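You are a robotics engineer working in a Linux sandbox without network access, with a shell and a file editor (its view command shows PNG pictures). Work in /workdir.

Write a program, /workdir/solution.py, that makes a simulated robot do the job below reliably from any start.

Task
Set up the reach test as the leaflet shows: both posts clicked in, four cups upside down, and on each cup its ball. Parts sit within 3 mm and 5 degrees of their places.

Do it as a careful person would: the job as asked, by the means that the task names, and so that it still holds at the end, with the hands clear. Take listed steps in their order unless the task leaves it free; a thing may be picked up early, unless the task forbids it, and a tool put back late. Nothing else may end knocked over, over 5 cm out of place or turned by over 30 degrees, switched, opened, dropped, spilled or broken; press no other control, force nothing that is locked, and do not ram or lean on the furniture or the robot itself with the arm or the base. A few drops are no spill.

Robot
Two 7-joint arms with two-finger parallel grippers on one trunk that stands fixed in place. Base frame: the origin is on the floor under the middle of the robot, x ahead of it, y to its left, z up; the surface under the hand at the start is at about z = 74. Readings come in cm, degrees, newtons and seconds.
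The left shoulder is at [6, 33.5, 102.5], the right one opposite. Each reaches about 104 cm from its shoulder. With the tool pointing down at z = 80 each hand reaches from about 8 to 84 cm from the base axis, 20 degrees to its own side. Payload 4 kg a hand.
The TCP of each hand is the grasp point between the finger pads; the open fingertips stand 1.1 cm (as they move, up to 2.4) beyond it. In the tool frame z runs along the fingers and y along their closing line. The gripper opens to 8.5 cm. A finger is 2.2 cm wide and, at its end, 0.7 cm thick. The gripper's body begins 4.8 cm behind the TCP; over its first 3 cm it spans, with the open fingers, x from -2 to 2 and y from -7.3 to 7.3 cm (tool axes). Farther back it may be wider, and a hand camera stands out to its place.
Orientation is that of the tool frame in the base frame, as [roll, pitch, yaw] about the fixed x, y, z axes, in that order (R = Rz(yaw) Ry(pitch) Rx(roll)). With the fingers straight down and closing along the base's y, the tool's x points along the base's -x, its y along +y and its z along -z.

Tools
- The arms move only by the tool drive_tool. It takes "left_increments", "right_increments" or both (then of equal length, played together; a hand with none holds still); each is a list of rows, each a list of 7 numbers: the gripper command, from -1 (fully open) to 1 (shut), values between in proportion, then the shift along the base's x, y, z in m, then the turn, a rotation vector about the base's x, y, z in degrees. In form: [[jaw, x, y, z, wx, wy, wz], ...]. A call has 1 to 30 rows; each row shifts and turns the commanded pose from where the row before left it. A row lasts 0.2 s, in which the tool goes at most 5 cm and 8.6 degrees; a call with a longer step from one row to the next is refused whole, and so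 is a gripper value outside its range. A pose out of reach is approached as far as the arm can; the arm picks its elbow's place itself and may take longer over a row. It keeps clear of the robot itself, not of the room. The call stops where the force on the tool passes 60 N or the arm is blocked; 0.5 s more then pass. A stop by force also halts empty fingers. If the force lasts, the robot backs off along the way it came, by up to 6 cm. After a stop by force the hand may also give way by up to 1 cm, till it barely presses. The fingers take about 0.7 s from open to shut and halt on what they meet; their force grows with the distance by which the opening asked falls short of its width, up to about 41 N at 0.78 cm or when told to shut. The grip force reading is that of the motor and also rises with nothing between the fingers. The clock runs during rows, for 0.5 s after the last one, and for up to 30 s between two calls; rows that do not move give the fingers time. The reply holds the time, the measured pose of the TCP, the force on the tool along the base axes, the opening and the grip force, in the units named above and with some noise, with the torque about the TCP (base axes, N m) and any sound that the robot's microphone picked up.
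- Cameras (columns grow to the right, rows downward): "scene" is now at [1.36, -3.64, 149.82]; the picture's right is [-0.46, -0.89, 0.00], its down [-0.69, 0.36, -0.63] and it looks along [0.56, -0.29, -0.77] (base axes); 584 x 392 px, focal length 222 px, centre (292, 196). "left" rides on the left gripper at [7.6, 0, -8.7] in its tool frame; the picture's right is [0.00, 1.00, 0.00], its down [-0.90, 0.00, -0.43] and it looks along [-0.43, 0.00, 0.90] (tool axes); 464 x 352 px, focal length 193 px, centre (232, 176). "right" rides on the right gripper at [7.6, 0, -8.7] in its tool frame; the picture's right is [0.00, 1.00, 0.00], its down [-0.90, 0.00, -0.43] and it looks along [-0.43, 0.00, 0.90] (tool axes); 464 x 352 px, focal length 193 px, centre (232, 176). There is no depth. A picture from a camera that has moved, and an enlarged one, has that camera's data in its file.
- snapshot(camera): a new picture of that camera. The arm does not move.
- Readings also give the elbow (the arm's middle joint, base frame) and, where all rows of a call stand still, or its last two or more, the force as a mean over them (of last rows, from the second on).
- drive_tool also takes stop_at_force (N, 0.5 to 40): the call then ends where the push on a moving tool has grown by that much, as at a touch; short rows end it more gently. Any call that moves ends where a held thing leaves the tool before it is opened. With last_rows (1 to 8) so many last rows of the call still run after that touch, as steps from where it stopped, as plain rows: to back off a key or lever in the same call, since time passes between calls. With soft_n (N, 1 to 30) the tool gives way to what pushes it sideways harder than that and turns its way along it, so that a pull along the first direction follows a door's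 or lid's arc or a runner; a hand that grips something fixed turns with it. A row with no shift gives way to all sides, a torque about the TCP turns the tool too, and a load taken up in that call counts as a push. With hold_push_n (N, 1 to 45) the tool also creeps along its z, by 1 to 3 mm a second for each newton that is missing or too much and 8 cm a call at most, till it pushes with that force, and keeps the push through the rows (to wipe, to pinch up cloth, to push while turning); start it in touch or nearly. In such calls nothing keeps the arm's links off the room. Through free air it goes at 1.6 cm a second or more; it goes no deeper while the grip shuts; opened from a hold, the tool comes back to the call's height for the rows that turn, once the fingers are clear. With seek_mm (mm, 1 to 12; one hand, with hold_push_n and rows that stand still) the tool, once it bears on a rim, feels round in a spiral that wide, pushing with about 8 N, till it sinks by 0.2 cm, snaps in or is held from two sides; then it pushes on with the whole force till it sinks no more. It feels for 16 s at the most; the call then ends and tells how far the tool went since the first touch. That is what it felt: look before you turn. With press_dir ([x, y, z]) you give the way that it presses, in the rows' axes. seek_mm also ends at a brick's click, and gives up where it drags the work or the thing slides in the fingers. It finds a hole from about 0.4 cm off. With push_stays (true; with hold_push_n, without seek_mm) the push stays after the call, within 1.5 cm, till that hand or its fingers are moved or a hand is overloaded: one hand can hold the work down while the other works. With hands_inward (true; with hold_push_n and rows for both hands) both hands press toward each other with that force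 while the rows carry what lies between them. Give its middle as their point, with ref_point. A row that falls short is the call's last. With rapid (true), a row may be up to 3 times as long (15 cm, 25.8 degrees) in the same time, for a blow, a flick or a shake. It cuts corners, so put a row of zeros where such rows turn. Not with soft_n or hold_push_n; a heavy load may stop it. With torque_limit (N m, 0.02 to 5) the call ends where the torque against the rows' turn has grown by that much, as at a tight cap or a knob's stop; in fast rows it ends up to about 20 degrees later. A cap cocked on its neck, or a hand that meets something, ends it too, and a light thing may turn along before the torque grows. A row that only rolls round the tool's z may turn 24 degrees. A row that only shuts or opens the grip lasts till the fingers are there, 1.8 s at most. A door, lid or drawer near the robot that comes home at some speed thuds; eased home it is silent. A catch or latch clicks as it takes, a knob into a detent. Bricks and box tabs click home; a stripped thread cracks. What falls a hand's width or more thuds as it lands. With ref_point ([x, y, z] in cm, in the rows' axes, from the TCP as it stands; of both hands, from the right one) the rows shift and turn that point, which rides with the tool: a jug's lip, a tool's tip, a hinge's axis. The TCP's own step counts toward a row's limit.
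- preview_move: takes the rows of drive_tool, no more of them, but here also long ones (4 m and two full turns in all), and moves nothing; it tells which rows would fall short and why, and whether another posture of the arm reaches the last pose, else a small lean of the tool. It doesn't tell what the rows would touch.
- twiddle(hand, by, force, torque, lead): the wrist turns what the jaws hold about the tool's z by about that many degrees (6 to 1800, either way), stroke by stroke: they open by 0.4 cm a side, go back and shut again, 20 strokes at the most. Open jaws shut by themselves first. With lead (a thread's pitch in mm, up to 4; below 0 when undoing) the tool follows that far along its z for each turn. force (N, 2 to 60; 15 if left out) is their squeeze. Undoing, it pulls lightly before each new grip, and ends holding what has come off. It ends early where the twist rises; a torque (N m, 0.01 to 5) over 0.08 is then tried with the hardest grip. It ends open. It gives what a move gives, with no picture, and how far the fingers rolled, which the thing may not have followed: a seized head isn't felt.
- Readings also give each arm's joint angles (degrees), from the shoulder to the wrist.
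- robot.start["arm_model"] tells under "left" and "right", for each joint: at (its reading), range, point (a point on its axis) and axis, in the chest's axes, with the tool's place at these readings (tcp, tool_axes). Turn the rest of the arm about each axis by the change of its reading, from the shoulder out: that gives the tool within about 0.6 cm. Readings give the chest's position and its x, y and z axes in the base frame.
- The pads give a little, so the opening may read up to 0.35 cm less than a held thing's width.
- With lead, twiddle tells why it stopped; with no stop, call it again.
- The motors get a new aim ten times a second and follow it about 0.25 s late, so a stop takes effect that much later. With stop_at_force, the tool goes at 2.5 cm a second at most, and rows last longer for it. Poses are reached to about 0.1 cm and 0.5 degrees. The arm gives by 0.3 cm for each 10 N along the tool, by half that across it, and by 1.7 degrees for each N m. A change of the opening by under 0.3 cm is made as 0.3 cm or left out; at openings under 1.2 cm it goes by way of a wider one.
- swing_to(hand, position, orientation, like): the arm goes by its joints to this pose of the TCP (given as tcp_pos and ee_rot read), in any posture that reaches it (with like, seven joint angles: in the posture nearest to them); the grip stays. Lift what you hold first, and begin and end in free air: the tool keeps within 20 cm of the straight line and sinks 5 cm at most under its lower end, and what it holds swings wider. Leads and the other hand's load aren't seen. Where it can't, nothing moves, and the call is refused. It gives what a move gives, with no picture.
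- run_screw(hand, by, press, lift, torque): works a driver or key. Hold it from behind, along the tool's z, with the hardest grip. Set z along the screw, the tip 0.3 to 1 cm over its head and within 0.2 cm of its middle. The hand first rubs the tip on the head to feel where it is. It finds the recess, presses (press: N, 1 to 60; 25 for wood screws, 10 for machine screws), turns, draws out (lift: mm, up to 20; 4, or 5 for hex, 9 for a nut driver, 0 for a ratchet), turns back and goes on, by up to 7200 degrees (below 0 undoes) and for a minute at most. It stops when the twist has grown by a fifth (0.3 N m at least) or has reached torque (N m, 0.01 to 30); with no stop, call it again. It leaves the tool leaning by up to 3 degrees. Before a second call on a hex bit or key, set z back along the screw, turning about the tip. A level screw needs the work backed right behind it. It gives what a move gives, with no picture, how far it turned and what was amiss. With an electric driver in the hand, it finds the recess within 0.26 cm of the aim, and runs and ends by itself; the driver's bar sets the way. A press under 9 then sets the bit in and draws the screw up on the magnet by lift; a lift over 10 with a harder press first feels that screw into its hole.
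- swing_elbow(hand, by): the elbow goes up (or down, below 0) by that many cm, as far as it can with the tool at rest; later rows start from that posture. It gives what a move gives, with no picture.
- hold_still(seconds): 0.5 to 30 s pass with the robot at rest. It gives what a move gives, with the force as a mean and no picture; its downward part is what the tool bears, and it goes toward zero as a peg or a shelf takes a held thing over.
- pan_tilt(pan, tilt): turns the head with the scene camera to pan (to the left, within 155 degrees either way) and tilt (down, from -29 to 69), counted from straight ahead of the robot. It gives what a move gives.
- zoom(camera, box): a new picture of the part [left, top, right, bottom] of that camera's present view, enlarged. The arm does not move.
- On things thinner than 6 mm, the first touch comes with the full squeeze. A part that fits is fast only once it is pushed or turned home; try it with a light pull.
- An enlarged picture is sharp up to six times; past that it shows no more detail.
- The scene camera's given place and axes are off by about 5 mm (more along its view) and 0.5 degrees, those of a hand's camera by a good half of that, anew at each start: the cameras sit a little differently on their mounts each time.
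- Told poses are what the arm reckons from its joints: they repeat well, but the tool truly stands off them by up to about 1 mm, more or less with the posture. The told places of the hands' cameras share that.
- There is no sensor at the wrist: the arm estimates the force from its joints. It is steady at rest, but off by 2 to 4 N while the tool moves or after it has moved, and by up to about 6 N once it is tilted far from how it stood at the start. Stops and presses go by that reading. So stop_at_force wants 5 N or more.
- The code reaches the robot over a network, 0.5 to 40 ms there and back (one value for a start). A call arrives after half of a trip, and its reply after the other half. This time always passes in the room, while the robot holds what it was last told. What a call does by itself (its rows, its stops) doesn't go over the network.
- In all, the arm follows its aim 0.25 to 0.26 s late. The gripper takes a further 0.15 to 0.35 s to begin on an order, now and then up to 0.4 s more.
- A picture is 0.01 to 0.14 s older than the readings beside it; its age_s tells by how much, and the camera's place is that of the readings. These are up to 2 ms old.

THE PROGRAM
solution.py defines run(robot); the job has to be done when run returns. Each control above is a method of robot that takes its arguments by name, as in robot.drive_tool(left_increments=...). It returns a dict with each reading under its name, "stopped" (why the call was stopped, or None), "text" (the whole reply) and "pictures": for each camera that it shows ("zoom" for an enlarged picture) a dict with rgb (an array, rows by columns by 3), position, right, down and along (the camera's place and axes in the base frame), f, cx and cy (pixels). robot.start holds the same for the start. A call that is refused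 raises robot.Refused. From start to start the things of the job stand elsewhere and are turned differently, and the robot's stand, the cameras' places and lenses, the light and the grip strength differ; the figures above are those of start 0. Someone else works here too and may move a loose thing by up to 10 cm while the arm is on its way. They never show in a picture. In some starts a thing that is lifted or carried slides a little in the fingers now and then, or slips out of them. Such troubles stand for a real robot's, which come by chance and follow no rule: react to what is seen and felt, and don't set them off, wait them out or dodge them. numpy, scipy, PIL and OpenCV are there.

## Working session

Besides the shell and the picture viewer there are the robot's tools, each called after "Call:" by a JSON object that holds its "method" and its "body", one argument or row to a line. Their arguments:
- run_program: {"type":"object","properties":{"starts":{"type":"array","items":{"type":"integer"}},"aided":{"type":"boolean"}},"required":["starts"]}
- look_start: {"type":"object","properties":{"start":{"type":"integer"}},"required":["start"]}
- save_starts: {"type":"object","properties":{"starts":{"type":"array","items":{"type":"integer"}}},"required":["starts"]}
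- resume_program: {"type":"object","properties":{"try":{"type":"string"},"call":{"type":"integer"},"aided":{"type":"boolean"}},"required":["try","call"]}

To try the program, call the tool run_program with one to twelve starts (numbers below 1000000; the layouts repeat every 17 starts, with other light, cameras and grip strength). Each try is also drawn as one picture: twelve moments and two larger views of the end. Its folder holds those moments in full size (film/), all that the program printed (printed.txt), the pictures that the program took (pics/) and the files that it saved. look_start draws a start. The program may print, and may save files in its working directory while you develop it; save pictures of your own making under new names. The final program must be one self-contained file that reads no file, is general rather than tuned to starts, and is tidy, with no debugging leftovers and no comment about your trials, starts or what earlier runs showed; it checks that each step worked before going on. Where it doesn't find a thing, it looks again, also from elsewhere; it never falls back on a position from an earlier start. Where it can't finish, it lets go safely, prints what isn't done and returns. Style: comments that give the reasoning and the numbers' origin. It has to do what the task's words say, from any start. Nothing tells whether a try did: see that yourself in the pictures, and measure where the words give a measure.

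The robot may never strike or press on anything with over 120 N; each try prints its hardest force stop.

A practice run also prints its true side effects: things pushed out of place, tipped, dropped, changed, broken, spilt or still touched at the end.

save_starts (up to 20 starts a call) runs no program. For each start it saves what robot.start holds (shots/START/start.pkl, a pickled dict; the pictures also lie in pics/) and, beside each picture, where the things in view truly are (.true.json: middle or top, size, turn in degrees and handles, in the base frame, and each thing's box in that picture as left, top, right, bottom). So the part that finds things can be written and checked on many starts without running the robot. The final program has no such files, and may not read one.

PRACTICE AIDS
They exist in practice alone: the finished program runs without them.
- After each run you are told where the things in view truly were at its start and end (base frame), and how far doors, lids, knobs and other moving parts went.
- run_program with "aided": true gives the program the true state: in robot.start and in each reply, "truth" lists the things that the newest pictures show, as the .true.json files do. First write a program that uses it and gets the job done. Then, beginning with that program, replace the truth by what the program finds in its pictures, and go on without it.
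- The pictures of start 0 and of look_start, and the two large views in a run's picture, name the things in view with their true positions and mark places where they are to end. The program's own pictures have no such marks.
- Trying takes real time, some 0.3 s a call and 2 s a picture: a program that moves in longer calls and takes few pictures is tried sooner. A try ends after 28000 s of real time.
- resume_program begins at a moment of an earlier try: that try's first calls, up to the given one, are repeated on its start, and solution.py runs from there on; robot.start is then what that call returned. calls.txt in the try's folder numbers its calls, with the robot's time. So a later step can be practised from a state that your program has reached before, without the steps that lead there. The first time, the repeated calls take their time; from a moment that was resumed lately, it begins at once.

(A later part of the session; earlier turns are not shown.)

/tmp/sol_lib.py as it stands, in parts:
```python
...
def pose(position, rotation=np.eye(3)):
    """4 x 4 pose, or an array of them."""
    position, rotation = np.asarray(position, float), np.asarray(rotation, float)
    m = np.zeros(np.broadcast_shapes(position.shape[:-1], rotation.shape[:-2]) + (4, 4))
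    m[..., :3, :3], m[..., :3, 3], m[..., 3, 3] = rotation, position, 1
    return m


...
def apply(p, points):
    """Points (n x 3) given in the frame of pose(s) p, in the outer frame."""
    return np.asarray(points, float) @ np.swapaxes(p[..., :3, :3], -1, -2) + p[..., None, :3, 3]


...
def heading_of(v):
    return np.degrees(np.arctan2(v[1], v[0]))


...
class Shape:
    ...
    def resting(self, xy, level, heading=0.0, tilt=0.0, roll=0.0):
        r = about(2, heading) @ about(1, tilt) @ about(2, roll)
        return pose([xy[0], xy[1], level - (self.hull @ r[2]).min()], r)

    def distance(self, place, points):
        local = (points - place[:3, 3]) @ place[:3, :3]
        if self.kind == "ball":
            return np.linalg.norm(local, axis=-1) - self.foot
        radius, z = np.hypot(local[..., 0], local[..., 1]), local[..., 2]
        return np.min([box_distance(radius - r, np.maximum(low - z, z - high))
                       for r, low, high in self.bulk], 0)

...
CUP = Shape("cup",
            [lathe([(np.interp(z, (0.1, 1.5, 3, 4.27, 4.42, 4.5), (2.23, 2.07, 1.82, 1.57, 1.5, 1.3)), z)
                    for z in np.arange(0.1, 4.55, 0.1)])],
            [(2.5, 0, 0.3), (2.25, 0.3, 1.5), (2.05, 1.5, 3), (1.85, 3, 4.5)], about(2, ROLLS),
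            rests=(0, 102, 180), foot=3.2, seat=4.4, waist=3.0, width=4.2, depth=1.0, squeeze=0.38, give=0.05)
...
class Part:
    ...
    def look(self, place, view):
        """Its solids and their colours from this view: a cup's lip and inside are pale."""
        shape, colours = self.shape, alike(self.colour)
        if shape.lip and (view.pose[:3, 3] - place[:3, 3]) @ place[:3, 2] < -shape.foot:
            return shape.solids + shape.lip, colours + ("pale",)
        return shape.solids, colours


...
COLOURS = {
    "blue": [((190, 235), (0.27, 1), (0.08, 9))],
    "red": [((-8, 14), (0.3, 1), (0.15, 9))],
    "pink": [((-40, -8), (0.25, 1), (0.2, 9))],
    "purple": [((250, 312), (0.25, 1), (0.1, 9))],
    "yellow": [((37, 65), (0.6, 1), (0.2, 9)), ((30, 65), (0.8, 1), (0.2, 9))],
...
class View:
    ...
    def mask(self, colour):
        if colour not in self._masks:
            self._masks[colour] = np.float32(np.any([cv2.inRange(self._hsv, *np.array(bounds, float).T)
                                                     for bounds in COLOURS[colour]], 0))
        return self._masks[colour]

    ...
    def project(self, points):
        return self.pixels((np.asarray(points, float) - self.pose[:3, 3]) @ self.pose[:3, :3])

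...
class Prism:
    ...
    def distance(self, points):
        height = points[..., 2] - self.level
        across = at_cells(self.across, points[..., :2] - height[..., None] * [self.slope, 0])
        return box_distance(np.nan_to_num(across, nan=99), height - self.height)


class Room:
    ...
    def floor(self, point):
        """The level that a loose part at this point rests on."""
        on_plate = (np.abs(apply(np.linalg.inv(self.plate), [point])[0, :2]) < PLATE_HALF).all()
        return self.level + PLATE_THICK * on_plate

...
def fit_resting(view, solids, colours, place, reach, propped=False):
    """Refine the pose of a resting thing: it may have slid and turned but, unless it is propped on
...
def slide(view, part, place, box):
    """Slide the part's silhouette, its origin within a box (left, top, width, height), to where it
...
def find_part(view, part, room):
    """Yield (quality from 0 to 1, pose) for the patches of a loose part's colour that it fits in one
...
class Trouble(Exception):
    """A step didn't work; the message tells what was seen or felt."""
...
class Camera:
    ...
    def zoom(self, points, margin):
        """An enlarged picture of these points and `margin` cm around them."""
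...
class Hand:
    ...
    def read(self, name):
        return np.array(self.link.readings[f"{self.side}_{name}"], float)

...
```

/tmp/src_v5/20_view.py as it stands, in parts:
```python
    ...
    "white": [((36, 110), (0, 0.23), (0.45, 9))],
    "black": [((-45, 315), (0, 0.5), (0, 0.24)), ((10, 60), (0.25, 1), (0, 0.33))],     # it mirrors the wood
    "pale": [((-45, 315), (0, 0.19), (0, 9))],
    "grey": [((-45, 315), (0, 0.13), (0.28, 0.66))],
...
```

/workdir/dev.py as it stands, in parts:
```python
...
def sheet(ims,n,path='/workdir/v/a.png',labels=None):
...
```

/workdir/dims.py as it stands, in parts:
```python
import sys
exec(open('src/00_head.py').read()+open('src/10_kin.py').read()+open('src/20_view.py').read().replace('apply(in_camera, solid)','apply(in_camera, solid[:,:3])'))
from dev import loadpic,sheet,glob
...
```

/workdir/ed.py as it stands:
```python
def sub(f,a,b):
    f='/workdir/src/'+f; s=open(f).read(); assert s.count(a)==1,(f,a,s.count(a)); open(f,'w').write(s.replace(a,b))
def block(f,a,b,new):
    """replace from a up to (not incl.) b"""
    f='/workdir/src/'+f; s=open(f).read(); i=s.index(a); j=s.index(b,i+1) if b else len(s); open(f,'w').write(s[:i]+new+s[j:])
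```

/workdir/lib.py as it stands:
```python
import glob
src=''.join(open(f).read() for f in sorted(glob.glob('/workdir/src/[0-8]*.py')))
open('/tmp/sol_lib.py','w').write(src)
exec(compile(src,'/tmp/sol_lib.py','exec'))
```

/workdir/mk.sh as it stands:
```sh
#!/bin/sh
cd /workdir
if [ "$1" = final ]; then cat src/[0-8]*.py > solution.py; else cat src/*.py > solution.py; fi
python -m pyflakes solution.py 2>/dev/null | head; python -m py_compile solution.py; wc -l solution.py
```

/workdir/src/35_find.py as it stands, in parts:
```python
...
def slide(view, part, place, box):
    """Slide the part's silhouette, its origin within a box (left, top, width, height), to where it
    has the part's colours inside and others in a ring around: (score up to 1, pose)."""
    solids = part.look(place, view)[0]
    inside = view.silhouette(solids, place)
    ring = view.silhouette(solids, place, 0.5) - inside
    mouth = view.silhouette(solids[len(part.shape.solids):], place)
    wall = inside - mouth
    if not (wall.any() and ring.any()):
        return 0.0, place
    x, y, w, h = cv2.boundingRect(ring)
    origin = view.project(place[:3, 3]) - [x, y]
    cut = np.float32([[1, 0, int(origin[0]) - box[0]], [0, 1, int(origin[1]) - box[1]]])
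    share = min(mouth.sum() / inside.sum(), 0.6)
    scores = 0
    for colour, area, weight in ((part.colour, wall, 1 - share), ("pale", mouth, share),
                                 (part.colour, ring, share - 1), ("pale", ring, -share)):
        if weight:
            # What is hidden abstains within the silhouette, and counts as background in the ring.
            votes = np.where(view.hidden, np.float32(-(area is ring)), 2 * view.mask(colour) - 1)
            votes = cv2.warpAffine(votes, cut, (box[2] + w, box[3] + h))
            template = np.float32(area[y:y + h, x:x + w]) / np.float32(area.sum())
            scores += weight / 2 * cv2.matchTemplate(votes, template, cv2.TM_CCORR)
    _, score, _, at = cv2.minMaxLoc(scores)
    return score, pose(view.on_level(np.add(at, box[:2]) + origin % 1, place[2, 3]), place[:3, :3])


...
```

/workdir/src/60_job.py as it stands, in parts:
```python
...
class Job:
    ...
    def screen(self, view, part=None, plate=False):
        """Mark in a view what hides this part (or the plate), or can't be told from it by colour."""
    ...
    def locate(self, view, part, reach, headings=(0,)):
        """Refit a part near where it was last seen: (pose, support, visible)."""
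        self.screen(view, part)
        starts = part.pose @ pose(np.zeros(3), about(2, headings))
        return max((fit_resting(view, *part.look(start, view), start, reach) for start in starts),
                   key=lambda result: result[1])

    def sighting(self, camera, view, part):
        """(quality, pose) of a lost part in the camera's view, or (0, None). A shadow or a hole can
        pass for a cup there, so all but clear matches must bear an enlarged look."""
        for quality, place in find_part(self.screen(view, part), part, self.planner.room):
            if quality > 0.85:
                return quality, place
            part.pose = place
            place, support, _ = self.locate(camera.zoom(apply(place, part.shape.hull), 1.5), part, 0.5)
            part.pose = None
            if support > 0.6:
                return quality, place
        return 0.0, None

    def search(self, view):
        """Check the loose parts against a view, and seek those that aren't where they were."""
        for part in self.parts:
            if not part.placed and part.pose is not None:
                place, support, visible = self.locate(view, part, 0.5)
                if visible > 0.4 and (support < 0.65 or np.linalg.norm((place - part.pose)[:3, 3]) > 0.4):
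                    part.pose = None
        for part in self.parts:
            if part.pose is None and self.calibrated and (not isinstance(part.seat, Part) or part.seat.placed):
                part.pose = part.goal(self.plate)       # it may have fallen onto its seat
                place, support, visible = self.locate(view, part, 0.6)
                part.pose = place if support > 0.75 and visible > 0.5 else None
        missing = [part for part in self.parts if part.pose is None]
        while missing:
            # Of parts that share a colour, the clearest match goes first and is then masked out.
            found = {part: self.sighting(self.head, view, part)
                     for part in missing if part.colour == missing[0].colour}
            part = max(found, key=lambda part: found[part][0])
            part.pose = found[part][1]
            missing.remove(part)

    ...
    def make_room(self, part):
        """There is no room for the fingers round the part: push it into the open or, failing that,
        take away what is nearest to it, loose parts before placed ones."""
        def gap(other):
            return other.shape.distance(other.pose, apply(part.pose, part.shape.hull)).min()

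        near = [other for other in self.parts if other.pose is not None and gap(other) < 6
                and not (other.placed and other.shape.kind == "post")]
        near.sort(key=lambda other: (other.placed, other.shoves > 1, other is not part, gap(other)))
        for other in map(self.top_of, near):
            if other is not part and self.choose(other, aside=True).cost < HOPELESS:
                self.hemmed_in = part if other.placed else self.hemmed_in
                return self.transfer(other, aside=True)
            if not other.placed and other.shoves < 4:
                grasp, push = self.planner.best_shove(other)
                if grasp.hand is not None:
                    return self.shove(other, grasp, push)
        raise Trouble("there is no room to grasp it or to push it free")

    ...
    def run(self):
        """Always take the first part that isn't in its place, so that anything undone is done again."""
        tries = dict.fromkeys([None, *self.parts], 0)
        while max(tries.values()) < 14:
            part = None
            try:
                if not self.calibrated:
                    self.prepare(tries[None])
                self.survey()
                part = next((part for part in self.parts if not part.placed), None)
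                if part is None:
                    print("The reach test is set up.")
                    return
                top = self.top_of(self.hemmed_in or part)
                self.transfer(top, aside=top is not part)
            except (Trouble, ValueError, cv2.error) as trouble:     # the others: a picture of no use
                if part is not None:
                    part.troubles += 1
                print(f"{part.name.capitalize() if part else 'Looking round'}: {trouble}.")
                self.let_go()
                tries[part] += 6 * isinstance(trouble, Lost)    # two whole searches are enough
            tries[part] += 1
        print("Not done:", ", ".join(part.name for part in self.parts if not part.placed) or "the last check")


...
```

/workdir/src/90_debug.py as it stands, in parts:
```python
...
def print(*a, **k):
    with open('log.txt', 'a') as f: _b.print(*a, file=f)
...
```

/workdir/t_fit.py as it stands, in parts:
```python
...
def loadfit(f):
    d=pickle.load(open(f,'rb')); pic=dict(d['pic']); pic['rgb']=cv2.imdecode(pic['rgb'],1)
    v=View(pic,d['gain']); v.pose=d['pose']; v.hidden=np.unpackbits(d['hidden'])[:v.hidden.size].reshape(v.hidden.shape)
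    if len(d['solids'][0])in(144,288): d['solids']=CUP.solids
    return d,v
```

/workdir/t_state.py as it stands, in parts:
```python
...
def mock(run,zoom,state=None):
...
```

View /workdir/v/a.png

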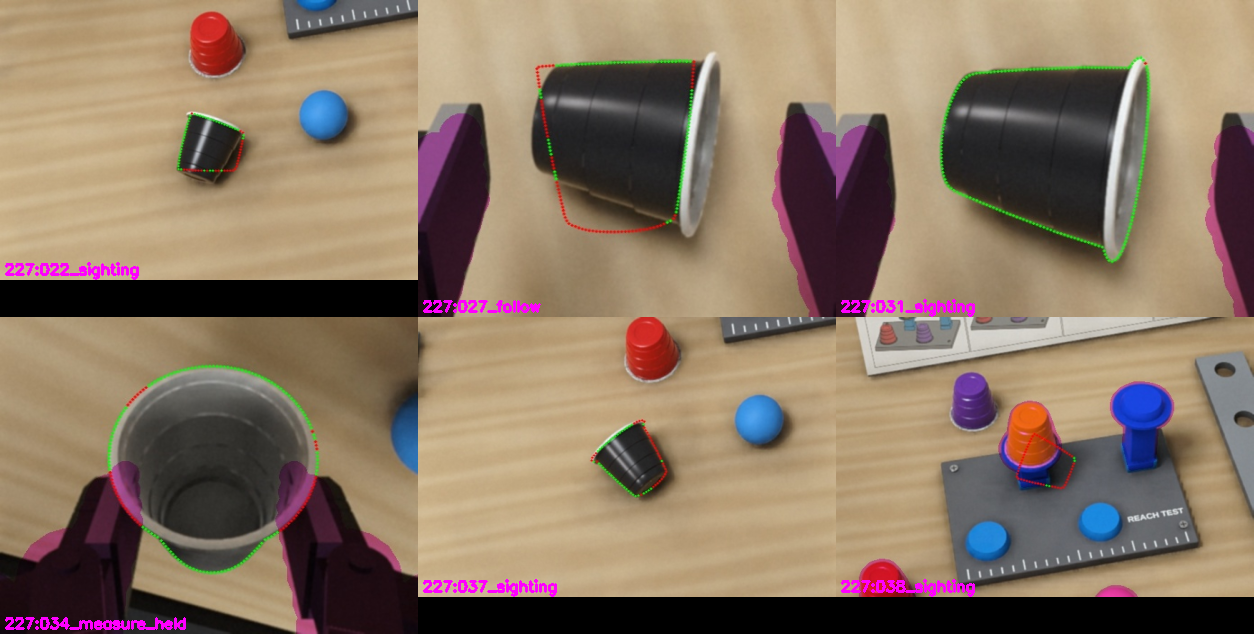

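```bash
cd /workdir && cat t_fit.py | head -20; cat > t_b3.py <<'E'
from t_state import *
from t_fit import loadfit
import t_fit
np.set_printoptions(precision=1)
j=mock('runs/052_start227','262',225); p=j.parts[3]; room=j.planner.room; shape=CUP
for n in (22,37,38):
    d,v=loadfit(f'runs/053_start227/f{n:03d}.pkl')
    v.__class__=View
    spot=(v.pose@d['first'])[:3,3]; u=np.int32(v.project(spot)); box=np.r_[u-40,80,80]
    ways = [(heading, tilt) for tilt in shape.rests for heading in (range(0, 360, 15) if 0 < tilt < 180 else (0,))]
    t=time.time()
    ms=sorted([slide(v,p,shape.resting(spot,room.floor(spot),*w),box) for w in ways],key=lambda m:-m[0])
    print(n,time.time()-t)
    out=[]
    for s,pl in ms:
        r=fit_resting(v,*p.look(pl,v),pl,0.6); out.append(f'{s:.2f}/{heading_of(pl[:3,2]):.0f}:{r[1]:.2f}')
    print(' '.join(out),time.time()-t)
E
python t_b3.py
```

```text
from lib import *
import pickle,glob,sys
np.set_printoptions(precision=2,suppress=True,linewidth=200)
def loadfit(f):
    d=pickle.load(open(f,'rb')); pic=dict(d['pic']); pic['rgb']=cv2.imdecode(pic['rgb'],1)
    v=View(pic,d['gain']); v.pose=d['pose']; v.hidden=np.unpackbits(d['hidden'])[:v.hidden.size].reshape(v.hidden.shape)
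    if len(d['solids'][0])in(144,288): d['solids']=CUP.solids
    return d,v
22 0.20412158966064453
0.67/0:0.24 0.64/135:0.45 0.62/150:0.45 0.59/-105:0.61 0.57/-120:0.49 0.57/-60:0.29 0.55/-75:0.16 0.54/-45:0.31 0.52/0:0.18 0.52/120:0.52 0.52/-90:0.57 0.52/-135:0.33 0.50/180:0.18 0.49/-165:0.18 0.49/-150:0.29 0.49/165:0.84 0.47/105:0.17 0.47/0:0.37 0.46/-15:0.32 0.45/90:0.18 0.44/-30:0.36 0.42/15:0.34 0.37/75:0.27 0.37/30:0.31 0.32/45:0.35 0.30/60:0.22 0.6351766586303711
37 0.18056821823120117
0.72/0:0.32 0.60/-150:0.49 0.56/-135:0.49 0.55/0:0.28 0.49/135:0.30 0.47/120:0.28 0.47/165:0.14 0.46/-120:0.50 0.46/150:0.27 0.45/180:0.18 0.44/-45:0.37 0.44/-165:0.47 0.43/45:0.37 0.42/30:0.22 0.42/0:0.36 0.42/15:0.31 0.41/105:0.27 0.41/-105:0.14 0.40/-15:0.31 0.40/-60:0.36 0.39/-30:0.35 0.39/-90:0.27 0.39/-75:0.25 0.36/60:0.36 0.32/90:0.19 0.28/75:0.27 0.6220817565917969
38 0.1608870029449463
0.60/120:0.40 0.58/-135:0.68 0.58/105:0.47 0.58/135:0.37 0.57/-120:0.65 0.56/-150:0.70 0.56/90:0.15 0.56/150:0.24 0.55/60:0.33 0.54/165:0.21 0.54/75:0.15 0.53/45:0.22 0.53/0:0.23 0.52/-165:0.52 0.51/180:0.18 0.50/-105:0.23 0.49/30:0.20 0.49/15:0.25 0.49/0:0.00 0.46/0:0.24 0.44/-90:0.25 0.44/-60:0.36 0.44/-75:0.19 0.41/-15:0.26 0.41/-30:0.12 0.40/-45:0.09 0.5727818012237549
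```

```bash
cd /workdir && cat > t_b4.py <<'E'
from t_fit import *
from dev import sheet
ims=[]
for n in (22,37,38):
    d,v=loadfit(f'runs/053_start227/f{n:03d}.pkl')
    spot=(v.pose@d['first'])[:3,3]; u=np.int32(v.project(spot)); s=np.s_[u[1]-70:u[1]+70,u[0]-70:u[0]+70]
    im=np.uint8(np.clip(v.rgb*255,0,255)); m=im.copy(); m[v.mask('pale')>0]=(0,255,255); m[v.mask('black')>0]=(255,0,0)
    V=np.uint8(np.clip(v._hsv[...,2]*500,0,255)); S=np.uint8(np.clip(v._hsv[...,1]*300,0,255))
    ims+=[cv2.resize(i[s],None,fx=2,fy=2,interpolation=cv2.INTER_NEAREST) for i in (im,m,cv2.applyColorMap(V,cv2.COLORMAP_JET)[...,::-1],cv2.applyColorMap(S,cv2.COLORMAP_JET)[...,::-1])]
sheet(ims,4)
E
python t_b4.py
```

```text
(no output)
```

View /workdir/v/a.png

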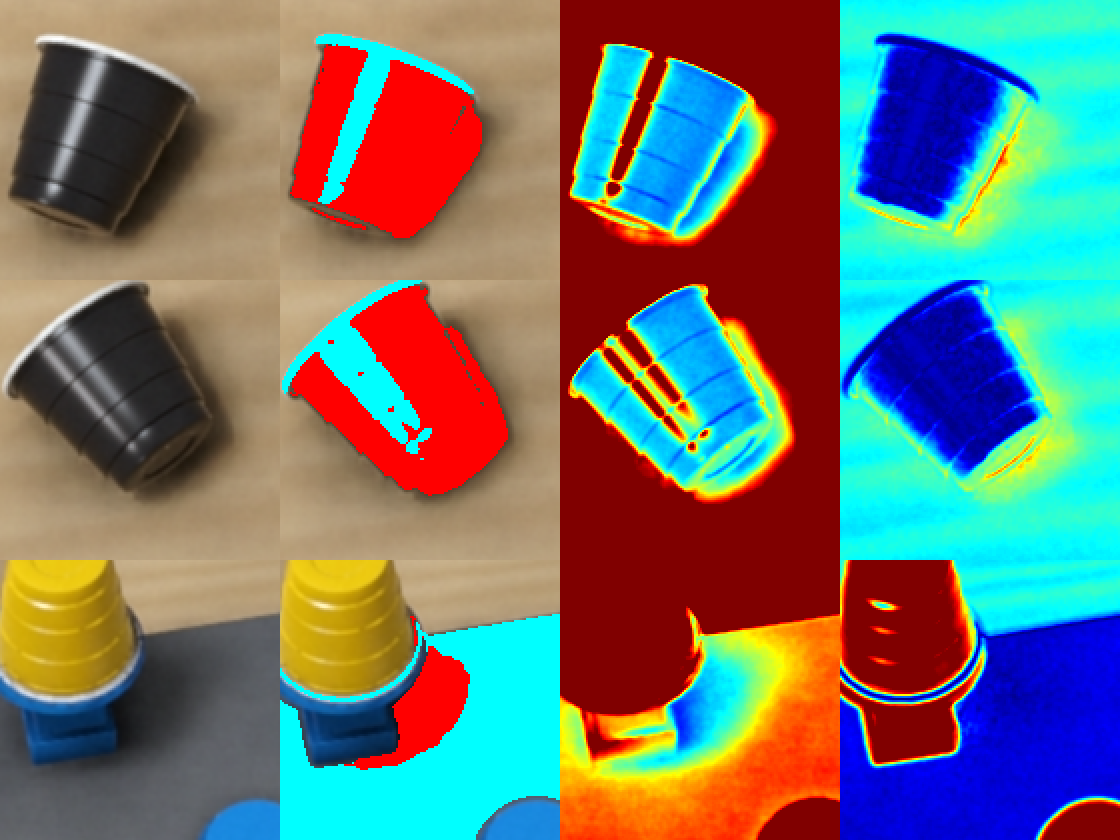

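```bash
cd /workdir && python - <<'E'
from ed import *
sub('35_find.py','''            votes = cv2.warpAffine(votes, cut, (box[2] + w, box[3] + h))
''','''            votes = cv2.warpAffine(votes, cut, (box[2] + w, box[3] + h))
            if area is wall:        # bridge the stripe of sheen along a lying cup
                votes = cv2.morphologyEx(votes, cv2.MORPH_CLOSE, np.ones((min(w, h) // 4,) * 2))
''')
E
python t_b3.py; sed 's/^j=mock/COLOURS["black"]=[((-45, 315), (0, 0.42), (0, 0.24)), ((10, 60), (0.25, 0.42), (0, 0.33))]\nj=mock/' t_b3.py > /tmp/t_b5.py; cp /tmp/t_b5.py t_b5.py; python t_b5.py
```

```text
22 0.1879885196685791
0.74/-105:0.61 0.73/150:0.82 0.71/-120:0.61 0.69/0:0.19 0.68/135:0.45 0.68/0:0.26 0.66/-90:0.57 0.66/-135:0.33 0.65/-75:0.19 0.64/-60:0.29 0.64/165:0.84 0.64/180:0.18 0.63/120:0.52 0.62/-150:0.34 0.61/-165:0.15 0.61/105:0.14 0.60/-45:0.32 0.57/90:0.18 0.53/0:0.37 0.52/-15:0.36 0.50/-30:0.27 0.49/75:0.27 0.48/15:0.26 0.44/45:0.39 0.43/30:0.32 0.41/60:0.22 0.6587355136871338
37 0.19980740547180176
0.79/-150:0.49 0.74/-135:0.50 0.73/0:0.29 0.73/0:0.29 0.63/-165:0.47 0.63/-120:0.50 0.62/180:0.18 0.61/165:0.09 0.61/120:0.26 0.61/135:0.32 0.58/-105:0.12 0.57/150:0.22 0.56/-90:0.23 0.54/-75:0.27 0.53/105:0.27 0.53/45:0.44 0.53/-45:0.32 0.51/15:0.32 0.50/30:0.32 0.49/0:0.40 0.49/-60:0.36 0.48/60:0.41 0.47/90:0.28 0.47/-30:0.36 0.46/-15:0.35 0.44/75:0.27 0.7055492401123047
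38 0.1894233226776123
0.62/120:0.40 0.61/135:0.37 0.61/105:0.47 0.60/-135:0.68 0.59/-120:0.65 0.58/150:0.24 0.58/90:0.07 0.57/-150:0.70 0.56/165:0.21 0.56/60:0.27 0.56/75:0.18 0.56/0:0.23 0.54/45:0.22 0.54/-165:0.52 0.53/180:0.18 0.51/-105:0.36 0.50/15:0.24 0.50/30:0.23 0.49/0:0.00 0.47/0:0.22 0.46/-90:0.25 0.44/-60:0.36 0.44/-75:0.22 0.42/-15:0.20 0.41/-30:0.12 0.40/-45:0.09 0.6302659511566162
22 0.2016901969909668
0.89/150:0.82 0.85/-105:0.61 0.80/135:0.82 0.78/165:0.84 0.76/0:0.31 0.75/-120:0.62 0.73/0:0.25 0.72/-90:0.55 0.70/180:0.89 0.69/-165:0.15 0.69/-75:0.14 0.68/120:0.59 0.67/-135:0.26 0.66/-150:0.15 0.66/-60:0.19 0.64/105:0.18 0.62/-45:0.38 0.59/-30:0.36 0.58/90:0.16 0.57/-15:0.31 0.56/0:0.32 0.52/15:0.32 0.50/75:0.23 0.48/30:0.33 0.45/45:0.36 0.42/60:0.28 0.6842007637023926
37 0.19827723503112793
0.92/-150:0.67 0.81/-135:0.68 0.80/0:0.34 0.78/0:0.18 0.77/-165:0.67 0.72/135:0.42 0.70/150:0.33 0.69/165:0.12 0.68/180:0.66 0.68/-120:0.68 0.65/120:0.36 0.62/-105:0.14 0.61/105:0.43 0.60/-90:0.21 0.59/45:0.29 0.59/-75:0.30 0.57/-45:0.36 0.57/90:0.41 0.57/60:0.33 0.56/15:0.35 0.56/30:0.34 0.54/-60:0.38 0.54/0:0.34 0.53/75:0.31 0.51/-30:0.32 0.51/-15:0.15 0.6874179840087891
38 0.16956663131713867
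0.62/120:0.37 0.61/135:0.35 0.61/105:0.44 0.60/-135:0.55 0.59/-120:0.65 0.58/150:0.27 0.58/90:0.07 0.58/-150:0.65 0.56/60:0.27 0.56/165:0.21 0.55/75:0.18 0.55/0:0.27 0.54/45:0.22 0.54/-165:0.52 0.53/180:0.28 0.51/-105:0.17 0.50/15:0.24 0.50/30:0.11 0.49/0:0.00 0.47/0:0.28 0.46/-90:0.25 0.44/-60:0.36 0.44/-75:0.11 0.42/-15:0.26 0.41/-30:0.12 0.40/-45:0.09 0.6016364097595215
```

```bash
cd /workdir && cat > t_b6.py <<'E'
from t_fit import *
import re,collections
old=COLOURS['black']
variants={'old':old}
for s in (.46,.42,.38): variants[s]=[((-45, 315), (0, s), (0, 0.24)), ((10, 60), (0.25, s), (0, 0.33))]
res=collections.defaultdict(list)
for log in sorted(glob.glob('runs/0[45]*/log.txt')+glob.glob('runs/04[1-7]*/printed.txt')):
    for n,who in re.findall(r'fit#(\d+) (\w+) black',open(log).read()):
        f=log.rsplit('/',1)[0]+f'/f{int(n):03d}.pkl'
        if '227' in f or not glob.glob(f) or f in res['seen']: continue
        res['seen'].append(f); d,v=loadfit(f); row=[]
        for k,c in variants.items():
            COLOURS['black']=c; v._masks={}
            start=v.pose@d['first']; pl,s,vis=fit_resting(v,d['solids'],d['colour'],start,.8 if who=='follow' else .4,propped=who=='measure_held')
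            row.append((s,*pl[:3,3]))
        res[who].append(row)
for who,r in res.items():
    if who=='seen': continue
    r=np.array(r); print(who,len(r),'mean sup',r[...,0].mean(0),'p10',np.percentile(r[...,0],10,0),'min',r[...,0].min(0),'move p90',np.percentile(np.linalg.norm(r[...,1:]-r[:,:1,1:],axis=-1),90,0),'max',np.linalg.norm(r[...,1:]-r[:,:1,1:],axis=-1).max(0))
E
time python t_b6.py
```

```text
follow 22 mean sup [0.91 0.91 0.9  0.9 ] p10 [0.87 0.87 0.87 0.87] min [0.19 0.19 0.03 0.08] move p90 [0.   0.01 0.01 0.01] max [0.   0.03 2.14 1.6 ]
pick 19 mean sup [0.95 0.95 0.95 0.95] p10 [0.9 0.9 0.9 0.9] min [0.87 0.89 0.89 0.88] move p90 [0.   0.01 0.01 0.01] max [0.   0.01 0.01 0.01]
measure_held 45 mean sup [0.94 0.94 0.93 0.93] p10 [0.84 0.76 0.74 0.73] min [0.69 0.65 0.66 0.67] move p90 [0.   0.02 0.03 0.12] max [0.   0.91 0.9  0.91]
check_placed 88 mean sup [0.9 0.9 0.9 0.9] p10 [0.85 0.84 0.85 0.86] min [0.79 0.79 0.79 0.79] move p90 [0. 0. 0. 0.] max [0.   0.   0.   0.02]
seat_offset 22 mean sup [0.71 0.72 0.72 0.72] p10 [0.6  0.6  0.62 0.62] min [0.27 0.55 0.58 0.55] move p90 [0.   0.01 0.02 0.02] max [0.   0.03 0.36 0.03]
real	0m17.757s
user	0m17.127s
sys	0m0.260s
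```

```bash
cd /workdir && cat >> t_b6.py <<'E'
E
python - <<'E'
import re
s=open('/workdir/t_b6.py').read()
s=s.replace("        res[who].append(row)","        res[who].append(row)\n        if abs(row[0][0]-row[2][0])>.05 or row[0][0]<.7 and who!='seat_offset': print(f,who,d['colour'],np.array(row)[:,0],np.array(row)[2,1:]-row[0][1:])")
open('/workdir/t_b6.py','w').write(s)
E
python t_b6.py | grep runs
```

```text
runs/041_start200/f045.pkl measure_held ('black',) [0.84 0.85 0.91 0.91] [ 0. -0. -0.]
runs/047_start209/f028.pkl measure_held ('black',) [0.99 0.96 0.72 0.72] [-0.01  0.57 -0.67]
runs/047_start209/f030.pkl measure_held ('black',) [0.69 0.65 0.66 0.67] [ 0.01 -0.01  0.01]
runs/047_start212/f032.pkl follow ('black',) [0.19 0.19 0.03 0.08] [-0.2  -2.12 -0.08]
runs/047_start212/f073.pkl seat_offset ('black',) [0.27 0.6  0.58 0.59] [-0.02  0.   -0.02]
runs/047_start212/f081.pkl seat_offset ('black',) [0.55 0.55 0.64 0.55] [-0.09  0.35 -0.  ]
runs/047_start213/f028.pkl measure_held ('black',) [0.84 0.93 0.93 0.88] [-0.01 -0.01 -0.  ]
runs/052_start226/f029.pkl measure_held ('black',) [0.88 0.75 0.74 0.76] [-0.03  0.61 -0.67]
```

```bash
cd /workdir && sed -i 's/0\.42/0.46/g' t_b5.py && python t_b5.py | cut -c1-100
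```

```text
22 0.17940568923950195
0.82/150:0.82 0.79/-105:0.61 0.75/-120:0.61 0.73/135:0.82 0.71/165:0.82 0.70/0:0.27 0.69/0:0.29 0.69
37 0.1863105297088623
0.84/-150:0.71 0.76/0:0.37 0.75/-135:0.42 0.73/0:0.25 0.67/-165:0.71 0.65/-120:0.41 0.65/165:0.15 0.
38 0.16122126579284668
0.62/120:0.37 0.61/135:0.35 0.61/105:0.47 0.60/-135:0.55 0.59/-120:0.65 0.58/150:0.27 0.58/90:0.07 0
```

```bash
cd /workdir && python - <<'E'
from ed import *
sub('20_view.py','''    "black": [((-45, 315), (0, 0.5), (0, 0.24)), ((10, 60), (0.25, 1), (0, 0.33))],     # it mirrors the wood
''','''    "black": [((-45, 315), (0, 0.46), (0, 0.24)), ((10, 60), (0.25, 0.46), (0, 0.33))],     # mirrors the wood
''')
f='60_job.py'
block(f,'    def sighting','    def search','''    def sighting(self, camera, view, part):
        """(quality, pose) of a lost part in the camera's view, or (0, None). Shadows and holes can
        pass for a cup: a match mustn't cut into a placed part, and an unclear one is seen enlarged."""
        for quality, place in find_part(self.screen(view, part), part, self.planner.room):
            hull, support = apply(place, part.shape.hull), 1.0
            if any(other.shape.distance(other.pose, hull).min() < -0.8 for other in self.parts if other.placed):
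                continue
            if quality < 0.85:
                part.pose = place
                place, support, _ = self.locate(camera.zoom(hull, 1.5), part, 0.5)
                part.pose = None
            if support > 0.55:
                return quality, place
        return 0.0, None

''')
sub(f,'''        raise Trouble("there is no room to grasp it or to push it free")''','''        part.pose = None        # it may have been seen wrongly
        raise Trouble("there is no room to grasp it or to push it free")''')
sub(f,"max(tries.values()) < 14","max(tries.values()) < 22")
sub(f,"tries[part] += 6 * isinstance","tries[part] += 10 * isinstance")
E
ls runs/053_start227/state*; sed -n 324,332p runs/053_start227/calls.txt
```

```text
runs/053_start227/state208.pkl
runs/053_start227/state221.pkl
runs/053_start227/state234.pkl
runs/053_start227/state256.pkl
runs/053_start227/state270.pkl
runs/053_start227/state293.pkl
runs/053_start227/state296.pkl
runs/053_start227/state299.pkl
runs/053_start227/state331.pkl
runs/053_start227/state354.pkl
runs/053_start227/state356.pkl
runs/053_start227/state358.pkl
runs/053_start227/state360.pkl
runs/053_start227/state362.pkl
runs/053_start227/state364.pkl
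runs/053_start227/state366.pkl
runs/053_start227/state368.pkl
runs/053_start227/state370.pkl
runs/053_start227/state372.pkl
runs/053_start227/state374.pkl
runs/053_start227/state376.pkl
runs/053_start227/state378.pkl
runs/053_start227/state380.pkl
324 651.5 s drive_tool
325 652.6 s drive_tool
326 657.9 s swing_to
327 663.2 s swing_to
328 663.2 s zoom
329 664.0 s zoom
330 665.5 s zoom
331 665.8 s zoom
332 696.4 s drive_tool
```

```bash
cd /workdir && printf '053_start227/state331.pkl\njob.parts[3].pose=None; job.run()\n' > resume.txt && ./mk.sh
```

```text
1819 solution.py
```

Call:
{"method": "resume_program", "body": {
  "try": "053_start227",
  "call": 331
}}

```text
start 227: the program ran to its end; ended at 969 s after 198 calls; force stops 0; side effects: none; picture: runs/054_start227/film.png
truly, at the start (base frame, cm): target cup middle [48.9, 6.3, 76.2], turned 89.0 degrees; target ball middle [46.0, -42.0, 76.0], turned -109.0 degrees; target cup middle [57.4, 13.0, 76.2], turned 103.0 degrees; target ball middle [66.0, -25.2, 76.0], turned 42.0 degrees; target cup middle [69.6, -4.1, 76.2], turned 88.0 degrees; target ball middle [59.7, -39.4, 76.0], turned 72.0 degrees; target cup middle [45.2, 16.6, 76.2], turned 74.0 degrees; target ball middle [43.0, -12.9, 76.0], turned 18.0 degrees; short post middle [70.5, -17.0, 76.6], turned 56.0 degrees; tall post middle [70.0, 8.1, 75.9], turned 135.0 degrees; gripper finger middle [49.1, 28.9, 75.8], turned -90.0 degrees; gripper finger middle [53.9, 28.9, 75.8], turned -90.0 degrees; finger stand middle [51.5, 29.5, 74.7], turned -90.0 degrees; gripper palm middle [68.5, 27.6, 76.3], turned -90.0 degrees; joint pin middle [49.0, 38.5, 74.8], turned -90.0 degrees; joint pin middle [49.0, 43.5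, 74.8], turned -90.0 degrees
truly, at the end (base frame, cm): target cup middle [52.7, -3.3, 77.4], turned 94.0 degrees; target ball middle [52.8, -3.3, 81.6], turned -95.0 degrees; target cup middle [59.3, -8.5, 81.8], turned 110.0 degrees; target ball middle [59.3, -8.4, 86.0], turned 70.0 degrees; target cup middle [52.7, -13.6, 77.4], turned 90.0 degrees; target ball middle [52.8, -13.6, 81.6], turned 75.0 degrees; target cup middle [59.4, -18.7, 85.2], turned -140.0 degrees; target ball middle [59.3, -18.8, 89.4], turned 20.0 degrees; short post middle [59.4, -8.4, 77.8], turned -180.0 degrees; tall post middle [59.4, -18.8, 79.5], turned 90.0 degrees; gripper finger middle [53.9, 28.9, 75.8], turned -90.0 degrees; gripper finger middle [49.1, 28.9, 75.8], turned -90.0 degrees; joint pin middle [49.0, 38.5, 74.8], turned -90.0 degrees; finger stand middle [51.5, 29.5, 74.7], turned -90.0 degrees; ball holder middle [59.0, -30.5, 74.5], turned -90.0 degrees; joint pin middle [49.0, 43.5, 74.8], turned -90.0 degrees
```

```bash
cd /workdir && echo "0.2 3 1 post cup ball" > inject.txt && ./mk.sh
```

```text
1819 solution.py
```

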